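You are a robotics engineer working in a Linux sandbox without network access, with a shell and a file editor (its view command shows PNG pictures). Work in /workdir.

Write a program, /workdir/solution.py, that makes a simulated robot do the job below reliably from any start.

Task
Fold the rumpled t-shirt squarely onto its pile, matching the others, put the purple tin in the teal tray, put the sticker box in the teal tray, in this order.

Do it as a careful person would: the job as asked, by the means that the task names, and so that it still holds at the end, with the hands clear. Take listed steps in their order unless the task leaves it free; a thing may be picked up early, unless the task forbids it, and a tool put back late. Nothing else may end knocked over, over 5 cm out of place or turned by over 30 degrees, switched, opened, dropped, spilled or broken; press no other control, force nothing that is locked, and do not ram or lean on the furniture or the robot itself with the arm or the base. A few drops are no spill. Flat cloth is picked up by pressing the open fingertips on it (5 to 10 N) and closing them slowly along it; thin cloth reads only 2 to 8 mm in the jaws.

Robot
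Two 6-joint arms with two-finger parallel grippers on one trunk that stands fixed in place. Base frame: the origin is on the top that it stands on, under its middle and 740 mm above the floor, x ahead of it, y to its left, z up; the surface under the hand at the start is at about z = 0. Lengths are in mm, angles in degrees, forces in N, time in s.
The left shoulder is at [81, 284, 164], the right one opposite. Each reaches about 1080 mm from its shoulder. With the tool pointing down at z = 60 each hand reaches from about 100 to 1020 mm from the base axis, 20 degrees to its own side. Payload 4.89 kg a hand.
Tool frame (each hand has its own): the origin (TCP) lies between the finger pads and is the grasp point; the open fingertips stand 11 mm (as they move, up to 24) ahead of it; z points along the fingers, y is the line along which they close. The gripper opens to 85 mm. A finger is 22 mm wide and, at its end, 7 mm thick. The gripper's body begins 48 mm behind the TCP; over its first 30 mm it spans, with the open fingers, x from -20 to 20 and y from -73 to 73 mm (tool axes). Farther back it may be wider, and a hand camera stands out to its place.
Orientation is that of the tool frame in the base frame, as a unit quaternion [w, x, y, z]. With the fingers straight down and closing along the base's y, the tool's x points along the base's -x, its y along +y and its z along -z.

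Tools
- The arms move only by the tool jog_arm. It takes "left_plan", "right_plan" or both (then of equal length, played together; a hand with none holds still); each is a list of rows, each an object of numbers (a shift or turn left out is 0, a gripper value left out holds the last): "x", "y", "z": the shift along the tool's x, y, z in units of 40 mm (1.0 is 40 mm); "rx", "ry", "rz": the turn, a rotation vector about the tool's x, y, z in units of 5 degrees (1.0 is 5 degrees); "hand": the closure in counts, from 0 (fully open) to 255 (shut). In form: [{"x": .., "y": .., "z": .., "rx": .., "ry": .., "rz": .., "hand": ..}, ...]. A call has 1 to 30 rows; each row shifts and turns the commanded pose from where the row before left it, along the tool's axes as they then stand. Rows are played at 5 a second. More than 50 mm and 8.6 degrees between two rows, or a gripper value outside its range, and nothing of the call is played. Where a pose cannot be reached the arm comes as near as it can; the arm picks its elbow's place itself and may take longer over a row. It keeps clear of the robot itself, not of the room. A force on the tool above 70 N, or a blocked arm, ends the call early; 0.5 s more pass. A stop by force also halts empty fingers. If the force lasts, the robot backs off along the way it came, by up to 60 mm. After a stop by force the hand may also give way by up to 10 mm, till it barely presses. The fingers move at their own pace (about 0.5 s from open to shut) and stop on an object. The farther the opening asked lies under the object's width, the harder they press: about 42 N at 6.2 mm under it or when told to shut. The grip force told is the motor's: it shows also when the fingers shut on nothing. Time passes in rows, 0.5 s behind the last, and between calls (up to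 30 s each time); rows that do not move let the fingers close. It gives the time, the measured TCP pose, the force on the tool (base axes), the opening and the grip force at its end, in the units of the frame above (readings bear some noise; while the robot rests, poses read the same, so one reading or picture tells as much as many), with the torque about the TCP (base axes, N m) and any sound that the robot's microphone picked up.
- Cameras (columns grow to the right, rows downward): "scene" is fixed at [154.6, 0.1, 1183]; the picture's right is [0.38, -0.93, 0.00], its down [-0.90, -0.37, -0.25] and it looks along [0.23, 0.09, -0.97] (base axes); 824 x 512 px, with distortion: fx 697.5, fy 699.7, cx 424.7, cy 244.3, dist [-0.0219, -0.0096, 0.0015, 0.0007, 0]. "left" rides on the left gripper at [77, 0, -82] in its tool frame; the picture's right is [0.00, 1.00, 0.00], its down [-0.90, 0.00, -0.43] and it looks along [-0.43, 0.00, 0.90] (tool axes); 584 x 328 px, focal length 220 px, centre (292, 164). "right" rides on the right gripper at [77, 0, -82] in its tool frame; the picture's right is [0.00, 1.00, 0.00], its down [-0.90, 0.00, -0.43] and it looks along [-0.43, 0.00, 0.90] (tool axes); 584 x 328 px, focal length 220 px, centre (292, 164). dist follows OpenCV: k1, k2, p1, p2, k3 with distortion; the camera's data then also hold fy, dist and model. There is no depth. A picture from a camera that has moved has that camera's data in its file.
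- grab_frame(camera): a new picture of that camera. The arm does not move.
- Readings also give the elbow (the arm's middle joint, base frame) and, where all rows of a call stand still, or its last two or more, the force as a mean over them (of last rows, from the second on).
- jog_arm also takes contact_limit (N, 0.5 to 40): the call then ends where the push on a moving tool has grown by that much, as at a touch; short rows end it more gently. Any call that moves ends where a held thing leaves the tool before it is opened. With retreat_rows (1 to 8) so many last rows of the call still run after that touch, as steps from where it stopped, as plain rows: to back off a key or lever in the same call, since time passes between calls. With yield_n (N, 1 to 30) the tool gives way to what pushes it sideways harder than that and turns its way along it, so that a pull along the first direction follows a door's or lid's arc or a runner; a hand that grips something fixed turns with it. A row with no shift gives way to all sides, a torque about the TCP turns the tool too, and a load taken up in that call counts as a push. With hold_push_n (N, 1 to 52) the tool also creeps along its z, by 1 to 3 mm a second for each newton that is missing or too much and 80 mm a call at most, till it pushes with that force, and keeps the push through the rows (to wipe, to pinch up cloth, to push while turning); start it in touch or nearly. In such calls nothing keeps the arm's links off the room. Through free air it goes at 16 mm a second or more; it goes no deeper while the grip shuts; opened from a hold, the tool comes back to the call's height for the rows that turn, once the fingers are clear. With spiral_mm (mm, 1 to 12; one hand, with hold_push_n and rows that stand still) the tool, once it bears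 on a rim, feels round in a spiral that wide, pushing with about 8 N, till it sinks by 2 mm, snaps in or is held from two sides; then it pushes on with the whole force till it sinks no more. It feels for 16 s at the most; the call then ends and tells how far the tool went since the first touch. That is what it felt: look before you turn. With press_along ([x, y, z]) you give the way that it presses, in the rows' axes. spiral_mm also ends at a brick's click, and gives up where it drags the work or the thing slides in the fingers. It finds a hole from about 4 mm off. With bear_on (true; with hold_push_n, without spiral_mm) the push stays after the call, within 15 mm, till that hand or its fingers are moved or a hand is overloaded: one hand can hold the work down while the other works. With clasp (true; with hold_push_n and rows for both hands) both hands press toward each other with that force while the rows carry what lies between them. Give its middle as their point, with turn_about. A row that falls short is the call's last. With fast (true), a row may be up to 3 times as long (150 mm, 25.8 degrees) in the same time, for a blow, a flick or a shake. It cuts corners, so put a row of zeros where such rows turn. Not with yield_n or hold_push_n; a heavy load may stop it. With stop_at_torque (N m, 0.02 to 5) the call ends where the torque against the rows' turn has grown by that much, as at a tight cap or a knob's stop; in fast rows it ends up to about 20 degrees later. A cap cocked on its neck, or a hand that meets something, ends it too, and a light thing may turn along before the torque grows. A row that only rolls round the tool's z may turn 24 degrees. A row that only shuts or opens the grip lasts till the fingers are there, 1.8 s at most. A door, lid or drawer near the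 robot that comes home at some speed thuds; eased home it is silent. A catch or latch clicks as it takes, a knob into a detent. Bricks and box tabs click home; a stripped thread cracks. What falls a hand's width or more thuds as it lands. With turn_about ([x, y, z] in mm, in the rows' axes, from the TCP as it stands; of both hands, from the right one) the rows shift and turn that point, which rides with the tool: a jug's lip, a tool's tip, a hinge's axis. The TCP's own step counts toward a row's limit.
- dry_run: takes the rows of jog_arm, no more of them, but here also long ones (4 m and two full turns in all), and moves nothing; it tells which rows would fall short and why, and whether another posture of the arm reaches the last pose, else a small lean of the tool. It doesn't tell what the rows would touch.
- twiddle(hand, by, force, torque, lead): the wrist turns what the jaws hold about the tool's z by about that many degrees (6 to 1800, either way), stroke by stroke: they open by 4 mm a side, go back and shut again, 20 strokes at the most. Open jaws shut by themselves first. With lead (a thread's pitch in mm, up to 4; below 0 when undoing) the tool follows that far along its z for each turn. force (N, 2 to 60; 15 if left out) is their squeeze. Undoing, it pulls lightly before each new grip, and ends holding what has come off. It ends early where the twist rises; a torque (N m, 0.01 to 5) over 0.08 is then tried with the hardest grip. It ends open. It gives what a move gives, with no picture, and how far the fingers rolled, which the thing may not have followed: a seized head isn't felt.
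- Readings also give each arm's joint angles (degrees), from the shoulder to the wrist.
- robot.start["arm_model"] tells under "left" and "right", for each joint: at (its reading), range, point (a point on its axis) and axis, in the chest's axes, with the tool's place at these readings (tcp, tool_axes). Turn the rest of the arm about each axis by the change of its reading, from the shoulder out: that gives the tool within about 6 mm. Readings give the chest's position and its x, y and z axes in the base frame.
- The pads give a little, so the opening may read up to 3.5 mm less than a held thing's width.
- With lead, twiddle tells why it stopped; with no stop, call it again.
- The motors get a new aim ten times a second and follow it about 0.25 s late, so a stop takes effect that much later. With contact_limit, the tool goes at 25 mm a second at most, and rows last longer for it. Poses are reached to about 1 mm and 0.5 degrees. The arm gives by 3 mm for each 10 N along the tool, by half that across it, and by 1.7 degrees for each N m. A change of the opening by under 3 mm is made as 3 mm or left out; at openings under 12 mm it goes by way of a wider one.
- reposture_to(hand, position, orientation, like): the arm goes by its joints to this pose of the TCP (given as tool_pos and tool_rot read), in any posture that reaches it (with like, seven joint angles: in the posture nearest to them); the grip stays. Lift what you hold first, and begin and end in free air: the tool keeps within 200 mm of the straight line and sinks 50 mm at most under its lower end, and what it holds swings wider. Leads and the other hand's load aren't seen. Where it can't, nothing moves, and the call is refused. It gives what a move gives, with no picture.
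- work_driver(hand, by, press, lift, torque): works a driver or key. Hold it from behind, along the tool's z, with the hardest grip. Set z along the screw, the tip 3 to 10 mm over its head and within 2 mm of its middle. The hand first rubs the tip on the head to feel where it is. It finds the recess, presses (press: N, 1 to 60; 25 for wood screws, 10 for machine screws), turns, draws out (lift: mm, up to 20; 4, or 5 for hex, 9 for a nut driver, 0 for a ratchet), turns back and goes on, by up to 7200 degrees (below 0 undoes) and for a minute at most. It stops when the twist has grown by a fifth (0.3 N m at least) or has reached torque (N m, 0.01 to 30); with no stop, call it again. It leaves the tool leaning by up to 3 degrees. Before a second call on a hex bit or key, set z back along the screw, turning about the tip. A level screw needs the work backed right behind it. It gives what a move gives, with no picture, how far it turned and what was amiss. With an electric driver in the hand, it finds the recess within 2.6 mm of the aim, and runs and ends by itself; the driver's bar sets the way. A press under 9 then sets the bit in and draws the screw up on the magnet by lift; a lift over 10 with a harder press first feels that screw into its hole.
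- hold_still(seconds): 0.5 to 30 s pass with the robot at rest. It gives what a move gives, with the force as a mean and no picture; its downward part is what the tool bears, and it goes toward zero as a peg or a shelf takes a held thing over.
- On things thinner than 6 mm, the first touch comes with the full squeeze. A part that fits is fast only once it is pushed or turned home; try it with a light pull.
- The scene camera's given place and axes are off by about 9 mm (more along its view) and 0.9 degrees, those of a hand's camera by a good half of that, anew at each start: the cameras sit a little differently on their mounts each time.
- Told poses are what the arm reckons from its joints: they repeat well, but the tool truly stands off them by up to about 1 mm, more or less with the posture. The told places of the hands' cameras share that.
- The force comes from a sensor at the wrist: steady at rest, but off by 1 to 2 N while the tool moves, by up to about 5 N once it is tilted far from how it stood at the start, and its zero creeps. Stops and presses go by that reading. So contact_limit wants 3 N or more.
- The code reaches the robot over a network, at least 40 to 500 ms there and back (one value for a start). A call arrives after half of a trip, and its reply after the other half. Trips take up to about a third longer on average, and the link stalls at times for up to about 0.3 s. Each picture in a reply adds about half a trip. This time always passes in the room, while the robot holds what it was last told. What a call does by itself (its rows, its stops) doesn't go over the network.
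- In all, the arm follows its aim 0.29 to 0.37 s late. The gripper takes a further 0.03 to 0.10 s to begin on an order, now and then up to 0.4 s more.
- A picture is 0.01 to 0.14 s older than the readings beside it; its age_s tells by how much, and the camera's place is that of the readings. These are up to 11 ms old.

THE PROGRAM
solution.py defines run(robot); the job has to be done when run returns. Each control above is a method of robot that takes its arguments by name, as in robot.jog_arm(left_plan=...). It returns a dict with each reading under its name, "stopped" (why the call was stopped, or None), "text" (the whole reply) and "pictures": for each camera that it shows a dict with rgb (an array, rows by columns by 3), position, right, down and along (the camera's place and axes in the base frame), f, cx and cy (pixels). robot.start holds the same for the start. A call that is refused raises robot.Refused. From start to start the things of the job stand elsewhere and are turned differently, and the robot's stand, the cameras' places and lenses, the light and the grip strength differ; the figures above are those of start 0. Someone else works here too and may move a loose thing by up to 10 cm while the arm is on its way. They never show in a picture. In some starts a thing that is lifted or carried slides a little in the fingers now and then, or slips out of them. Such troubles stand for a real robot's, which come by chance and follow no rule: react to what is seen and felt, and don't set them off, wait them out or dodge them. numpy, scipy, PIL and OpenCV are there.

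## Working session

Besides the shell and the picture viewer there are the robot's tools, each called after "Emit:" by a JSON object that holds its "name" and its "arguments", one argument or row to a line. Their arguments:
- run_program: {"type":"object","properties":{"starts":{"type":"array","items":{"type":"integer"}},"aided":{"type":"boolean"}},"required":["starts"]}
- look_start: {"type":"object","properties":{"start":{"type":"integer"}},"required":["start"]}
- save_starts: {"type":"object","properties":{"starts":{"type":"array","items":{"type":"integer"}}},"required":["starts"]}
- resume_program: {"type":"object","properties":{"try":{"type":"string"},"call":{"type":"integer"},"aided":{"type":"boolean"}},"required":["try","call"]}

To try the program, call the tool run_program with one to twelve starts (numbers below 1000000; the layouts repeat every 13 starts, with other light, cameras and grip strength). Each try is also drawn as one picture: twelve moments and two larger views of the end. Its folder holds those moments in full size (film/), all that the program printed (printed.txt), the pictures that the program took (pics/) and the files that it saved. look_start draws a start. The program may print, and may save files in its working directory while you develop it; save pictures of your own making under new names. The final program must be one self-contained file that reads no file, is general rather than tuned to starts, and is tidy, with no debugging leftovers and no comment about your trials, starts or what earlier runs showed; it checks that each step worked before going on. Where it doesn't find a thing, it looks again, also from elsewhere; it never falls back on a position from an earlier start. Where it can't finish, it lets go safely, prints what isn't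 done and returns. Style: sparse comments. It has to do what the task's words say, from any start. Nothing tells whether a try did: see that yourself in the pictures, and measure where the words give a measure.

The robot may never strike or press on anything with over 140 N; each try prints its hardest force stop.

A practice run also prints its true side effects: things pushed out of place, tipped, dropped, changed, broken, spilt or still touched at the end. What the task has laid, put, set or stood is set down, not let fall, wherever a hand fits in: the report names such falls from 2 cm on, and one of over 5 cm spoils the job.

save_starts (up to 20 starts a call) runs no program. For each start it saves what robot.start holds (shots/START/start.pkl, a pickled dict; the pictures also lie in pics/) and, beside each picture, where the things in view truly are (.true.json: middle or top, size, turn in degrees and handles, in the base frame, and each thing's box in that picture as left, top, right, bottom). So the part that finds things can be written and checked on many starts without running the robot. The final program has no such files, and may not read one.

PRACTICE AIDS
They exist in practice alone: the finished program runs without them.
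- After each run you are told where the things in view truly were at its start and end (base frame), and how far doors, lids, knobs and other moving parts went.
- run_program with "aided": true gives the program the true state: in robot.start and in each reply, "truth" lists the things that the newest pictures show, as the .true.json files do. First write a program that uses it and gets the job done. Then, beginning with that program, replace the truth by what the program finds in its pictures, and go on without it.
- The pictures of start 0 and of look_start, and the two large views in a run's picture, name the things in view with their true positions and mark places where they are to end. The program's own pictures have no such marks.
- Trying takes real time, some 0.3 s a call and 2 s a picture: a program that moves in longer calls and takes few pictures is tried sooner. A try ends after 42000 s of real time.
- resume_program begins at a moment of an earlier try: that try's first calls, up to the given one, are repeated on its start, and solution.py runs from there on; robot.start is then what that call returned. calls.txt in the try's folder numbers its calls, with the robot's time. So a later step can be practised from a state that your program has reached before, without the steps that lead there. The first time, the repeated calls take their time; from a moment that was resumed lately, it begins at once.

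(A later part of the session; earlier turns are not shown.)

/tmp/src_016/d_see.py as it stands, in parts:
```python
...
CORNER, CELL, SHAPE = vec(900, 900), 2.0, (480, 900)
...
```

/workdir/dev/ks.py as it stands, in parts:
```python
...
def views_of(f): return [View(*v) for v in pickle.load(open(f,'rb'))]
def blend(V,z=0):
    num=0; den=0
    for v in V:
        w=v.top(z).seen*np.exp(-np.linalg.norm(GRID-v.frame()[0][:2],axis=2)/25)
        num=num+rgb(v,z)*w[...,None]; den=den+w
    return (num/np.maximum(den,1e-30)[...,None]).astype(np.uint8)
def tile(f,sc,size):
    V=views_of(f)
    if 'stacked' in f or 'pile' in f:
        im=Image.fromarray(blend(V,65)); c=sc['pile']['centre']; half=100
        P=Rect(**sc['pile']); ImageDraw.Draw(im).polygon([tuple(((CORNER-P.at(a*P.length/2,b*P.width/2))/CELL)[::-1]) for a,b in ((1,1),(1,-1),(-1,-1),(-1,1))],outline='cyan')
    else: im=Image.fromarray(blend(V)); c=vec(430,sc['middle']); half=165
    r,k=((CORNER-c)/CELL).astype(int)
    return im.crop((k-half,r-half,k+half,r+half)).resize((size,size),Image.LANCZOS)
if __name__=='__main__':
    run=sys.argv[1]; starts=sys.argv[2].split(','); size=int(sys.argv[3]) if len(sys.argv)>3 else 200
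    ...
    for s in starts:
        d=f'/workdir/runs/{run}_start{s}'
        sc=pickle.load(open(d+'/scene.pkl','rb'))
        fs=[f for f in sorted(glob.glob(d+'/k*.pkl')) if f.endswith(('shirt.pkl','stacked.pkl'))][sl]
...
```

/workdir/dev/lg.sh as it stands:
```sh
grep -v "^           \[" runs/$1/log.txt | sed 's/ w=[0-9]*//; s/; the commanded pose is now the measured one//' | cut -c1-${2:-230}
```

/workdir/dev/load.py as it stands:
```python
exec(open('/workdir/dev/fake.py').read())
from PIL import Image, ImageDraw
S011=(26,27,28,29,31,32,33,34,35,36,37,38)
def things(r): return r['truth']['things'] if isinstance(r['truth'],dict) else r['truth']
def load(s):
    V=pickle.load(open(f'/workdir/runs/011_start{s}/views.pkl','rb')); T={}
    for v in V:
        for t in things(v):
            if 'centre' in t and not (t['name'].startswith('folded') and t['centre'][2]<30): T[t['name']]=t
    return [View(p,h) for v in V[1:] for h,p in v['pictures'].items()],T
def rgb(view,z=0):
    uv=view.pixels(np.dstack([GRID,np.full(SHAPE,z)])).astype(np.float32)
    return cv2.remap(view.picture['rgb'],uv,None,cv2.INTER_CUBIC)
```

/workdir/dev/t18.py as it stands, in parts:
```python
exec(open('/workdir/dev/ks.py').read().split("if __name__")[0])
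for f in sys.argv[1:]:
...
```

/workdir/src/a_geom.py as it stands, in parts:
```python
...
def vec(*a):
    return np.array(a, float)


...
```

View /workdir/pics/v1.png

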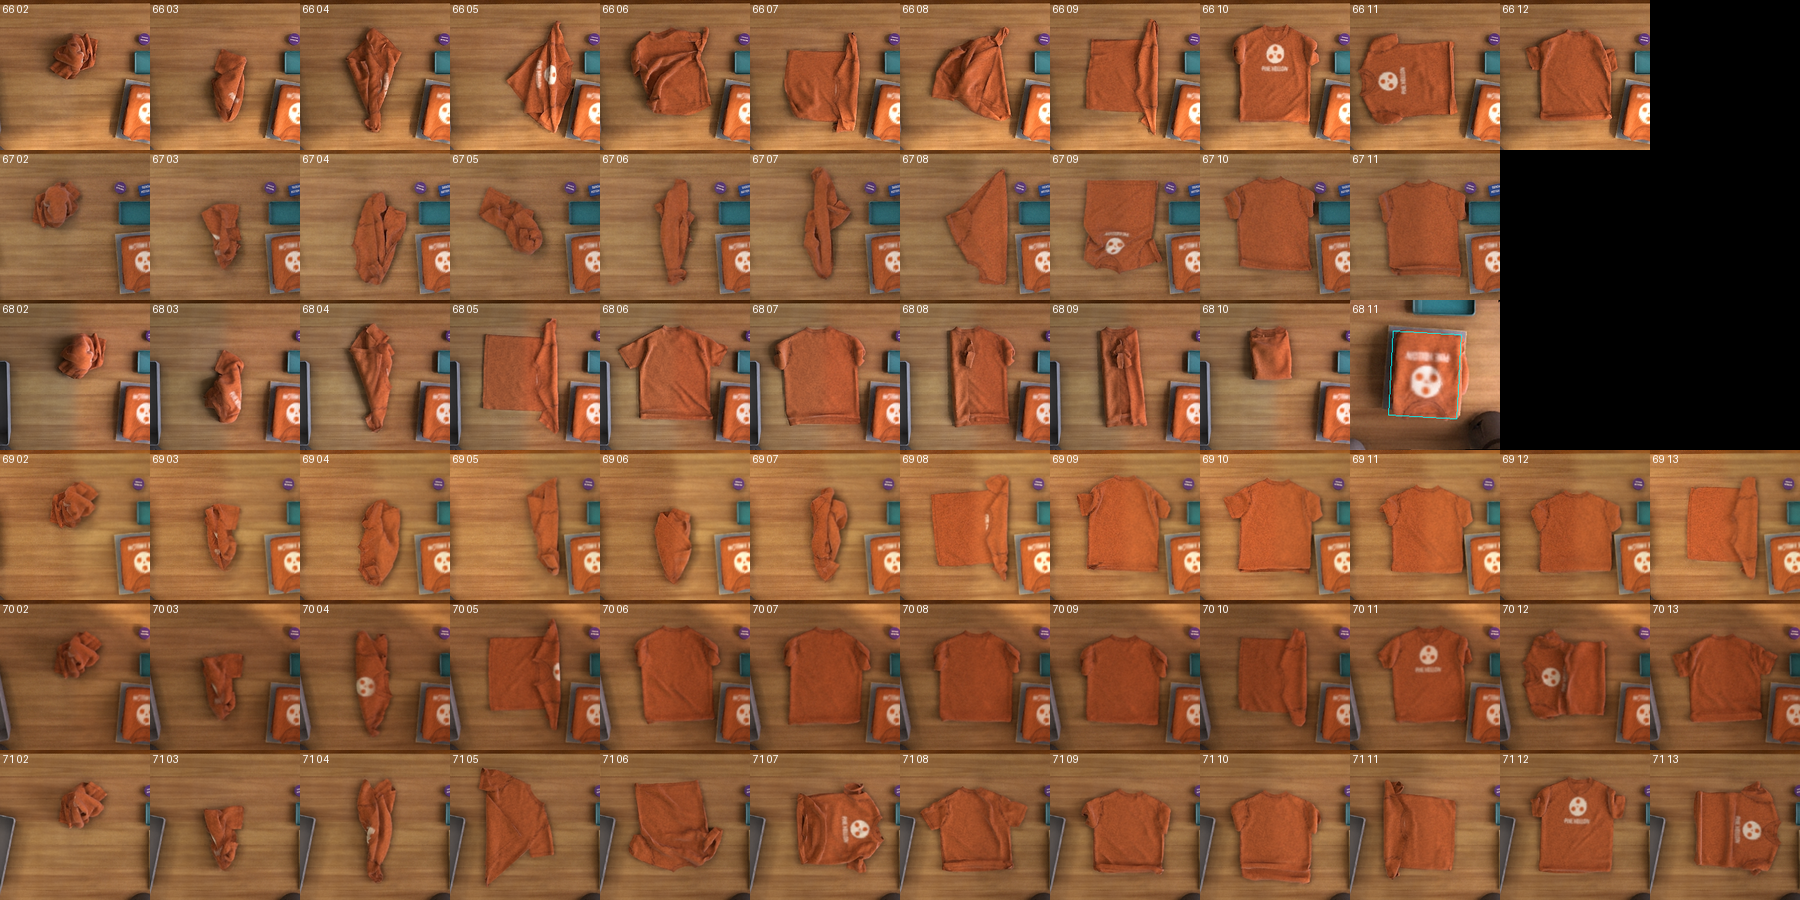

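View /workdir/pics/v.png

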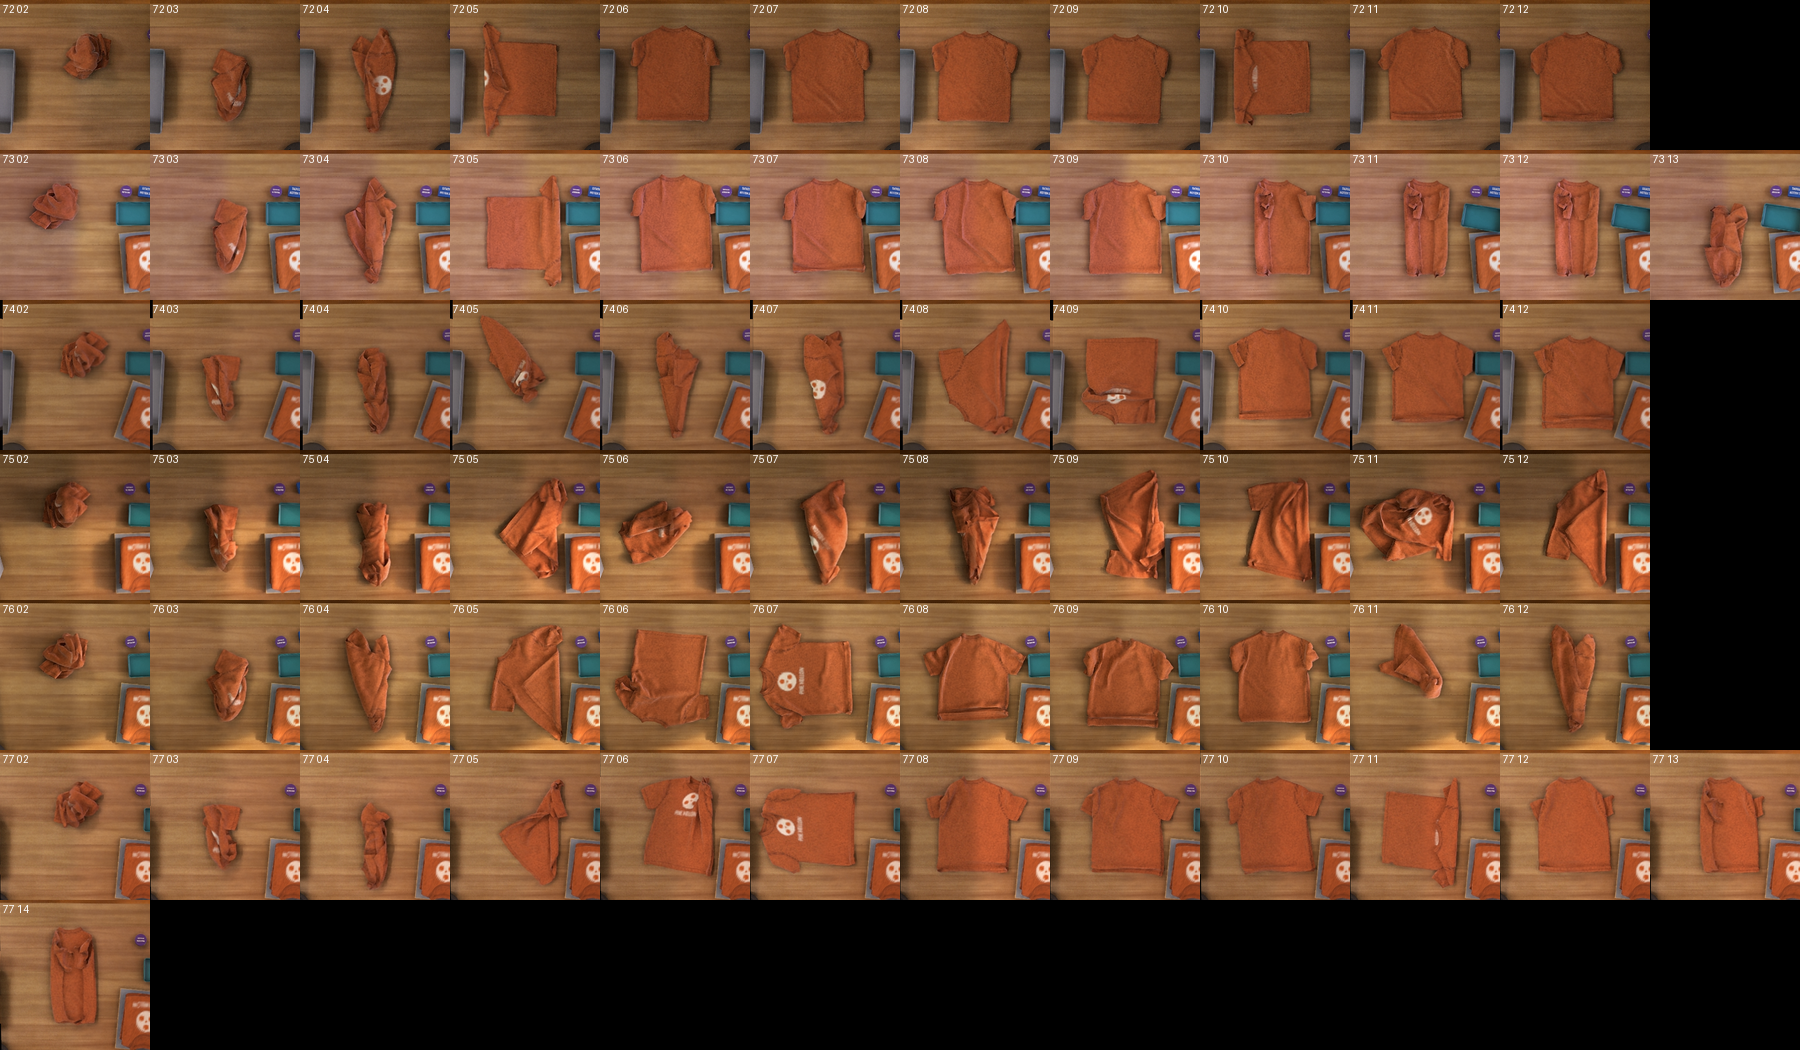

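```bash
cd /workdir; cat > dev/kz.py <<'EOF'
exec(open('/workdir/dev/ks.py').read().split("if __name__")[0])
# kz.py RUN size cols s:k,k,k s:k ...
run,size,cols=sys.argv[1],int(sys.argv[2]),int(sys.argv[3]); T=[]
for item in sys.argv[4:]:
    s,ks=item.split(':'); d=f'/workdir/runs/{run}_start{s}' if '_' not in s else f'/workdir/runs/{s.replace("_","_start")}'
    sc=pickle.load(open(d+'/scene.pkl','rb'))
    for k in ks.split(','):
        f=glob.glob(f'{d}/k{int(k):02d}_*.pkl')[0]
        if 'shirt' in f:
            r,c=((CORNER-vec(440,sc['middle']))/CELL).astype(int); im=blend(views_of(f))[r-125:r+125,c-125:c+125].astype(float)
            t=Image.fromarray(np.clip(im*125/np.median(im[...,0])*1.35,0,255).astype(np.uint8)).resize((size,size),Image.LANCZOS)
        else: t=tile(f,sc,size)
        ImageDraw.Draw(t).text((3,3),f'{s} {k}'); T.append(t)
W=Image.new('RGB',(size*cols,size*((len(T)+cols-1)//cols)))
for i,t in enumerate(T): W.paste(t,(i%cols*size,i//cols*size))
W.save('/workdir/pics/v.png')
EOF
python3 dev/kz.py 019 360 5 69:8,9,10,11,12 72:5,6,7,8,9 71:7,8,9,10 68:11; for s in 69 72; do grep -E "KEEP" runs/019_start$s/log.txt | sed -n 5,12p | grep -o "'own_corners.*" ; done; sh dev/lg.sh 019_start72 175 | sed 's/e=\[[^]]*\]//g' | awk '/STAGE 3/,/STAGE 5/' | grep -v KEEP
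```

```text
'own_corners': [[627.0, -87.0, 3.0], [538.0, -54.0, 22.0], [306.0, -75.0, 47.0], [597.0, -50.0, 19.0]], 'lies_open': 0.28, 'neck': [345.0, -17.0, 26.0]}
'own_corners': [[311.0, 39.0, 33.0], [489.0, 95.0, 3.0], [495.0, 57.0, 2.0], [319.0, 10.0, 9.0]], 'lies_open': 0.28, 'neck': [433.0, 40.0, 39.0]}
'own_corners': [[505.0, -36.0, 5.0], [382.0, 43.0, 1.0], [208.0, 43.0, 24.0], [576.0, 41.0, 1.0]], 'lies_open': 0.32, 'neck': [423.0, 99.0, 7.0]}
'own_corners': [[566.0, 240.0, 2.0], [255.0, 211.0, 3.0], [206.0, -88.0, 22.0], [625.0, -72.0, 11.0]], 'lies_open': 0.75, 'neck': [438.0, -14.0, 6.0]}
'own_corners': [[248.0, -100.0, 21.0], [255.0, 205.0, 18.0], [568.0, 247.0, 10.0], [515.0, -123.0, 14.0]], 'lies_open': 0.87, 'neck': [640.0, 43.0, 2.0]}
'own_corners': [[216.0, -104.0, 10.0], [240.0, 198.0, 17.0], [552.0, 265.0, 13.0], [511.0, -121.0, 10.0]], 'lies_open': 0.88, 'neck': [621.0, 30.0, 3.0]}
'own_corners': [[244.0, -94.0, 2.0], [254.0, 172.0, 1.0], [502.0, 244.0, 1.0], [488.0, -119.0, 7.0]], 'lies_open': 0.8, 'neck': [591.0, 33.0, 3.0]}
'own_corners': [[268.0, -77.0, 8.0], [253.0, 187.0, 1.0], [478.0, 232.0, 1.0], [470.0, -116.0, 7.0]], 'lies_open': 0.75, 'neck': [566.0, 40.0, 4.0]}
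'own_corners': [[561.0, -240.0, 13.0], [251.0, -231.0, 2.0], [173.0, 64.0, 17.0], [646.0, 78.0, 16.0]], 'lies_open': 0.75, 'neck': [410.0, 1.0, 29.0]}
'own_corners': [[238.0, -231.0, 6.0], [244.0, 62.0, 2.0], [513.0, 65.0, 1.0], [514.0, -257.0, 2.0]], 'lies_open': 0.87, 'neck': [634.0, -93.0, 2.0]}
'own_corners': [[237.0, -262.0, 8.0], [241.0, 42.0, 2.0], [501.0, 60.0, 1.0], [520.0, -265.0, 2.0]], 'lies_open': 0.87, 'neck': [619.0, -104.0, 2.0]}
'own_corners': [[239.0, -237.0, 6.0], [253.0, 56.0, 2.0], [500.0, 67.0, 1.0], [519.0, -264.0, 1.0]], 'lies_open': 0.82, 'neck': [609.0, -102.0, 2.0]}
'own_corners': [[235.0, -235.0, 5.0], [256.0, 59.0, 7.0], [489.0, 64.0, 1.0], [500.0, -270.0, 1.0]], 'lies_open': 0.81, 'neck': [594.0, -104.0, 2.0]}
'own_corners': [[279.0, -246.0, 11.0], [575.0, -246.0, 8.0], [615.0, 37.0, 30.0], [251.0, 53.0, 17.0]], 'lies_open': 0.77, 'neck': [418.0, 6.0, 6.0]}
'own_corners': [[272.0, -259.0, 10.0], [273.0, 51.0, 10.0], [520.0, 56.0, 1.0], [524.0, -250.0, 1.0]], 'lies_open': 0.87, 'neck': [631.0, -92.0, 2.0]}
'own_corners': [[254.0, -266.0, 17.0], [254.0, 48.0, 14.0], [524.0, 66.0, 2.0], [500.0, -268.0, 1.0]], 'lies_open': 0.83, 'neck': [608.0, -99.0, 2.0]}
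STAGE 3 laid area 107860.0 hem [[561, -235], [254, -228]] up False
    #87 t=150.4 n=15  | l [272, -210, 100]  F=[0.6, -0.5, 0.6] g=32.4/0.1 | r [544, -217, 99]  F=[-0.3, -0.4, 0.4] g=31.9/0.2  
    #88 t=151.7 n=2  | l [272, -209, 30]  F=[0.1, 0.2, 0.7] g=32.4/0.2 | r [543, -218, 29]  F=[-0.4, -0.3, 0.3] g=31.9/0.1  
    #89 t=159.5 n=7 {'hold_push_n': 7} | l [273, -211, 26]  F=[0.4, -0.3, 8.7] g=3.6/26.2 | r [544, -218, 27]  F=[0.3, 0.9, 7.0] g=4.0/9.4  
    #90 t=165.4 n=24  | l [736, 28, 499]  F=[-0.7, -0.8, -1.4] g=3.6/26.7 | r [737, -225, 497]  F=[-0.5, -0.6, 0.0] g=3.1/8.0  
    #91 t=166.8 n=3  | l [736, 27, 499]  F=[-0.8, -0.6, -1.2] g=3.6/27.2 | r [737, -225, 497]  F=[-0.8, -0.2, -0.2] g=3.1/7.8  
    #92 t=168.2 n=3  | l [736, 34, 499]  F=[0.3, -1.1, -1.1] g=3.6/26.7 | r [736, -232, 496]  F=[-0.3, 0.3, 0.1] g=3.1/8.0  
    #93 t=169.7 n=3  | l [736, 40, 498]  F=[-0.8, -1.1, -1.9] g=3.6/26.8 | r [737, -239, 496]  F=[-0.3, -0.3, -0.5] g=3.1/8.0  
    #94 t=171.1 n=3  | l [736, 48, 498]  F=[-0.5, -1.7, -1.2] g=3.6/26.5 | r [736, -246, 497]  F=[-0.1, 1.3, -0.3] g=3.1/7.8  
    #95 t=172.6 n=3  | l [736, 52, 498]  F=[0.1, -4.0, -1.2] g=3.6/26.8 | r [736, -250, 497]  F=[-0.4, 2.0, -0.4] g=3.1/7.8  
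    #96 t=176.8 n=17  | l [250, 53, 32]  F=[0.7, -4.1, 1.3] g=3.6/26.6 | r [248, -249, 31]  F=[-0.1, 4.0, 1.3] g=3.1/8.1  
    #97 t=178.5 n=1  | l [250, 53, 32]  F=[-0.1, 0.3, 0.2] g=30.4/0.0 | r [248, -249, 31]  F=[-0.1, -0.4, 0.3] g=30.0/0.1  
    #98 t=179.7 n=2  | l [250, 53, 116]  F=[-0.3, 0.2, -0.4] g=30.4/0.0 | r [249, -248, 116]  F=[-0.5, -0.6, -0.6] g=30.4/0.1  
    #100 t=180.9 n=1  | l [250, 53, 148]  F=[0.2, 0.3, -0.4] g=30.4/0.1 | r [250, -248, 147]  F=[0.0, -0.9, -0.4] g=30.4/0.0  
    #102 t=187.3 n=26  | l [449, 62, 438]  F=[0.2, 0.0, -0.3] g=85.2/0.0 | r [450, -258, 437]  F=[0.4, -0.1, -0.3] g=84.8/0.1  
STAGE 4 hemmed area 131332.0 hem [[235, -240], [236, 68]] up False
spread [236, -86] -1.3 L 410 W 309 neck -8 full 1.0 sleeves 184 creased 0.0 slack 0.0
    #107 t=192.1 n=10  | l [254, 52, 100]  F=[0.0, 0.4, 0.1] g=32.4/0.0 | r [253, -221, 101]  F=[-0.2, 0.2, -0.2] g=32.4/0.0  
    #108 t=193.4 n=2  | l [254, 53, 30]  F=[0.4, 0.1, 0.0] g=32.4/0.0 | r [253, -221, 31]  F=[-0.2, -0.4, 0.7] g=32.4/0.0  
    #109 t=196.4 n=7 {'hold_push_n': 7} | l [255, 53, 26]  F=[0.0, -0.5, 5.5] g=4.3/26.4 | r [254, -221, 27]  F=[-0.3, -0.5, 7.1] g=3.6/26.8  
    #110 t=201.3 n=20  | l [739, 25, 497]  F=[-1.0, -0.8, -1.4] g=4.3/27.7 | r [738, -226, 496]  F=[-0.9, -0.2, -1.0] g=3.6/26.9  
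    #111 t=202.7 n=3  | l [738, 25, 497]  F=[-1.1, -1.1, -1.2] g=4.3/26.4 | r [738, -226, 496]  F=[-1.0, 0.0, -1.1] g=3.6/26.9  
    #112 t=204.3 n=3  | l [739, 32, 497]  F=[-0.8, -1.1, -1.7] g=4.3/26.4 | r [738, -232, 496]  F=[-0.3, -0.2, -1.0] g=3.6/26.6  
    #113 t=205.7 n=3  | l [738, 39, 496]  F=[-0.9, -1.5, -1.2] g=4.3/26.7 | r [738, -240, 496]  F=[-0.5, -0.5, 0.0] g=3.6/26.4  
    #114 t=207.1 n=3  | l [738, 46, 496]  F=[-0.7, -2.7, -0.6] g=4.3/26.4 | r [738, -246, 496]  F=[-0.5, 1.3, 0.0] g=3.6/26.9  
    #115 t=208.6 n=3  | l [738, 49, 496]  F=[-0.4, -3.9, -1.2] g=4.3/26.2 | r [738, -250, 496]  F=[-0.1, 2.0, 0.0] g=3.6/27.1  
    #116 t=212.8 n=17  | l [250, 51, 32]  F=[0.6, -4.3, 0.2] g=4.3/27.4 | r [248, -250, 32]  F=[0.6, 3.7, 2.0] g=3.6/26.6  
    #117 t=214.7 n=1  | l [250, 52, 31]  F=[0.5, -0.3, 0.0] g=30.4/0.0 | r [248, -250, 32]  F=[-0.6, -0.1, 0.0] g=29.5/0.1  
    #118 t=216.1 n=2  | l [250, 52, 117]  F=[0.6, 0.3, 0.2] g=30.4/0.1 | r [250, -249, 116]  F=[-0.4, -0.8, -0.2] g=29.5/0.0  
    #120 t=217.3 n=1  | l [250, 51, 148]  F=[-0.1, -0.3, -0.1] g=30.4/0.2 | r [250, -249, 148]  F=[-0.7, -0.6, -0.3] g=29.5/0.0  
    #122 t=220.2 n=9  | l [451, 59, 437]  F=[-0.4, 0.1, 0.2] g=85.2/0.0 | r [451, -259, 437]  F=[0.0, -0.2, -0.2] g=85.2/0.0  
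STAGE 5 hemmed area 129808.0 hem [[232, -266], [227, 43]] up False
```

View /workdir/pics/v.png

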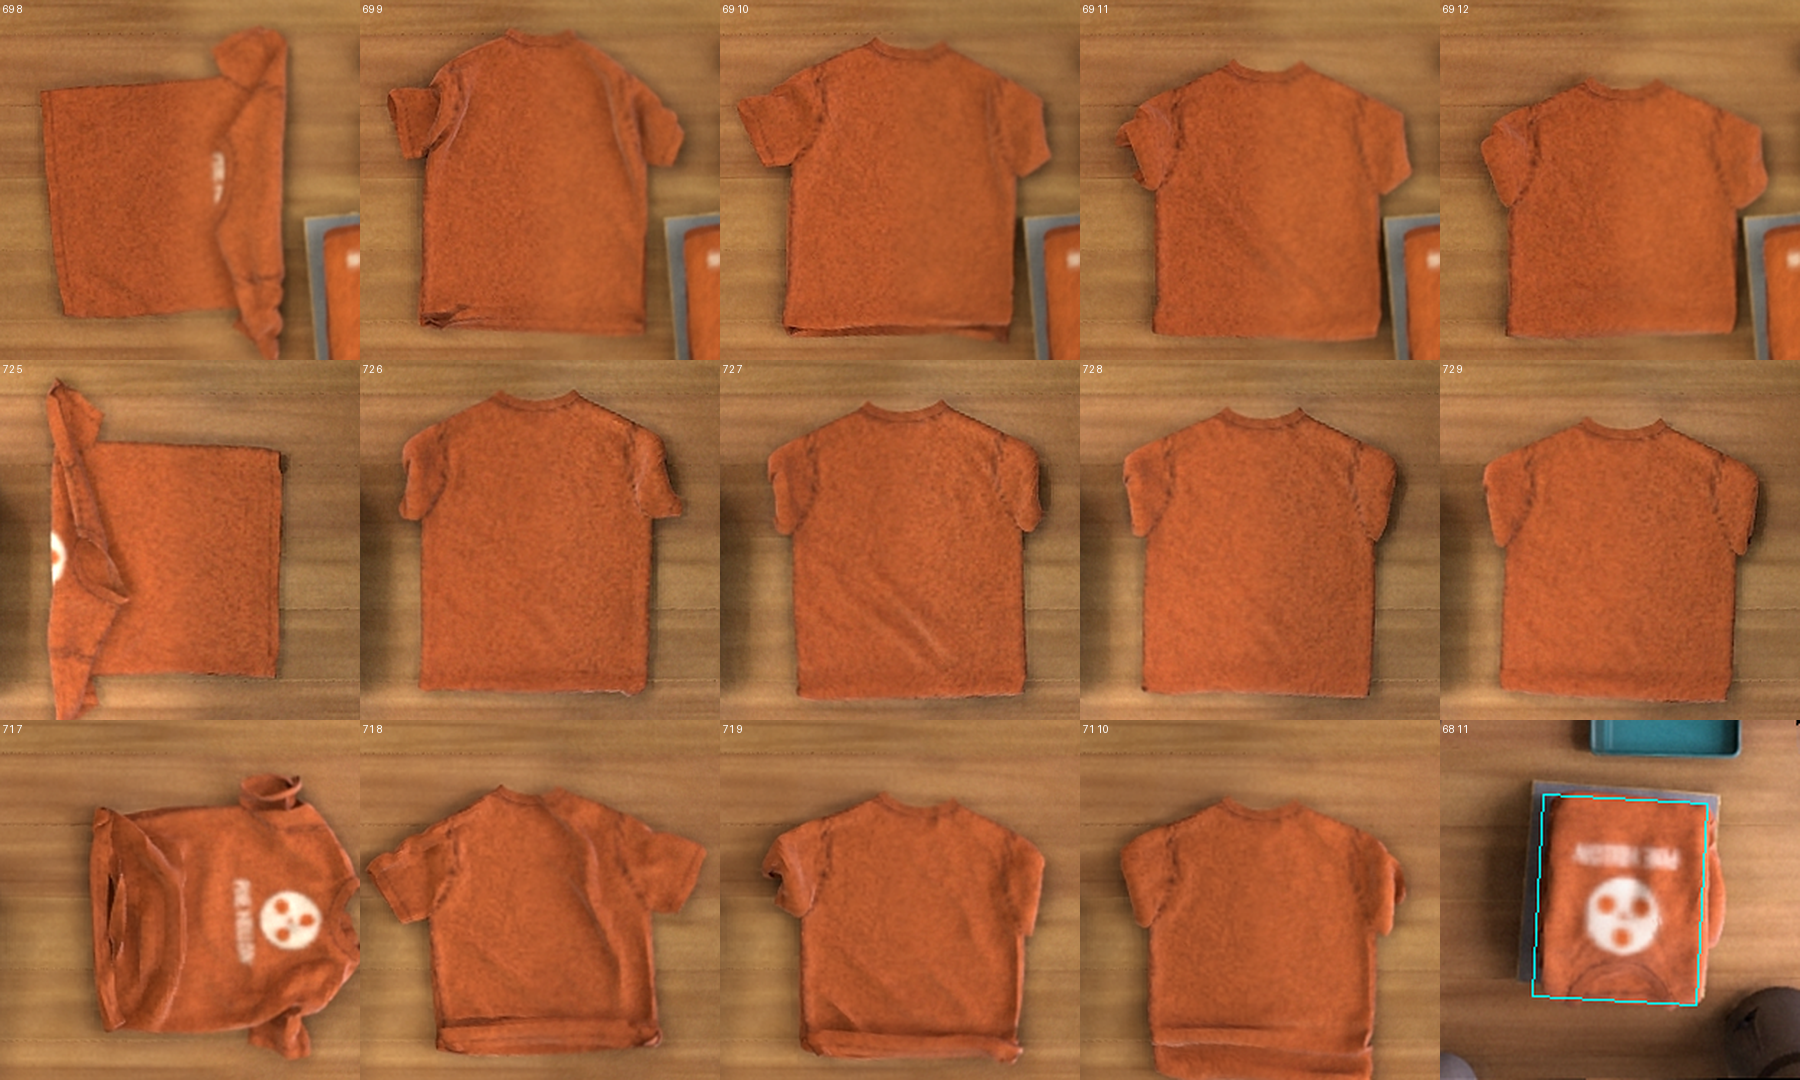

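```bash
cd /workdir; python3 dev/kz.py 019 360 5 73:9,10,11 77:12,13,14 68:7,8,9,10; sh dev/lg.sh 019_start73 200 | sed 's/e=\[[^]]*\]//g' | awk '/RECT \[420/,/RECT \[417/' | grep -v KEEP; for s in 67 74 75 76; do sh dev/lg.sh 019_start$s 210 | sed 's/e=\[[^]]*\]//g' | grep -B1 "STOP"; done; grep "KEEP.*stacked" runs/019_start68/log.txt; grep SCENE runs/019_start68/log.txt | cut -c1-120
```

```text
RECT [420, -38] -0.0 426 274 0.833
    #180 t=344.7 n=14  | l [539, -160, 98]  F=[0.6, 0.8, 0.1] g=26.4/0.0 | r [228, -142, 99]  F=[0.0, 0.2, 0.0] g=26.0/0.1  
    #181 t=346.0 n=2  | l [540, -161, 31]  F=[1.7, 0.7, 0.3] g=28.4/0.0 | r [229, -141, 29]  F=[0.8, -0.1, 1.4] g=26.0/0.1  
    #182 t=353.6 n=6 {'hold_push_n': 7} | r [229, -141, 28]  F=[0.4, 1.3, 7.2] g=2.8/7.3 | l [540, -160, 26]  F=[1.1, 1.3, 6.9] g=4.0/2.7  
    #183 t=356.1 n=8  | l [535, 14, 29]  F=[-1.0, -0.9, 0.3] g=2.4/24.4 | r [226, -24, 28]  F=[-0.6, -0.4, 0.9] g=2.8/6.9  
    #184 t=357.5 n=1  | l [535, 13, 29]  F=[0.0, -1.0, 2.5] g=22.8/0.1 | r [226, -24, 28]  F=[0.1, -0.1, 2.9] g=22.4/0.0  
    #185 t=358.8 n=2  | l [534, 36, 104]  F=[-0.1, -0.3, 0.0] g=22.4/0.1 | r [226, -2, 104]  F=[0.0, 0.0, -0.5] g=21.6/0.0  
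    #187 t=360.2 n=1  | l [535, 35, 148]  F=[-0.2, -0.9, -0.3] g=22.4/0.0 | r [226, -1, 147]  F=[-0.4, 0.1, 0.3] g=21.6/0.1  
    #189 t=364.6 n=15  | l [451, 164, 437]  F=[1.3, 0.2, -0.2] g=85.2/0.1 | r [450, -154, 437]  F=[0.0, 0.1, -0.4] g=85.2/0.2  
RECT [417, 6] -1.7 428 202 0.876
    #75 t=144.1 n=3  | l [198, 288, 398]  F=[1.3, 0.1, 0.5] g=4.8/3.3 | r [643, 291, 398]  F=[-2.6, -0.3, -0.4] g=4.4/24.2  
    #76 t=145.4 n=3  | l [191, 288, 398]  F=[-0.6, 0.6, 0.1] g=0.0/19.7 | r [651, 291, 397]  F=[-0.5, -0.3, -0.2] g=4.4/23.6 STOP stopped in row 3 (left hand): the held thing left the t
    #79 t=128.2 n=3  | l [191, 341, 397]  F=[2.0, -0.7, -0.4] g=2.6/1.9 | r [650, 337, 394]  F=[-4.1, 0.3, -1.0] g=2.9/19.5  
    #80 t=129.3 n=3  | l [184, 341, 398]  F=[-0.9, 0.0, -0.3] g=0.0/15.7 | r [658, 337, 395]  F=[-1.9, 0.8, -0.7] g=2.9/19.9 STOP stopped in row 3 (left hand): the held thing left the t
    #96 t=164.7 n=3  | l [243, 282, 398]  F=[1.4, 0.2, -0.6] g=2.0/22.2 | r [598, 283, 395]  F=[-2.5, 2.0, 1.4] g=5.2/3.2  
    #97 t=165.8 n=3  | l [236, 281, 398]  F=[-0.2, 0.1, -1.0] g=2.0/21.4 | r [606, 283, 395]  F=[-0.5, 2.2, 2.4] g=0.0/18.2 STOP stopped in row 3 (right hand): the held thing left the t
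--
    #255 t=465.6 n=3  | l [235, 283, 398]  F=[1.7, 0.0, -0.5] g=2.8/21.8 | r [604, 283, 393]  F=[-2.4, 1.4, 1.3] g=3.6/3.1  
    #256 t=466.7 n=3  | l [228, 282, 397]  F=[-0.4, -0.2, -0.7] g=2.8/22.0 | r [611, 284, 393]  F=[-0.4, 1.5, 1.3] g=0.0/17.8 STOP stopped in row 3 (right hand): the held thing left the
    #193 t=375.0 n=3  | l [222, 320, 398]  F=[3.6, 0.1, -0.4] g=3.6/3.2 | r [619, 318, 394]  F=[-1.4, 1.3, 0.4] g=3.6/30.0  
    #194 t=376.2 n=3  | l [215, 319, 399]  F=[0.9, -0.1, -0.1] g=0.0/24.1 | r [627, 318, 394]  F=[0.7, 2.2, 0.2] g=3.6/29.9 STOP stopped in row 3 (left hand): the held thing left the too
KEEP 11 stacked call 183 t 332.6 {'name': 'orange t-shirt', 'centre': [279.0, -234.0, 67.0], 'corners': [[154.0, -313.0, 60.0], [373.0, -322.0, 68.0], [386.0, -152.0, 68.0], [160.0, -136.0, 50.0]], 'top_z': 88.0, 'own_corners': [[217.0, -302.0, 64.0], [218.0, -182.0, 65.0], [229.0, -193.0, 59.0], [255.0, -289.0, 70.0]], 'lies_open': 0.31, 'neck': [148.0, -223.0, 54.0]}
SCENE [ 269.67877197 -224.44207764] -3.094055175781264 224.10818481445312 181.2518310546875 48.0 lane -102.0 360.0 78.0 
```

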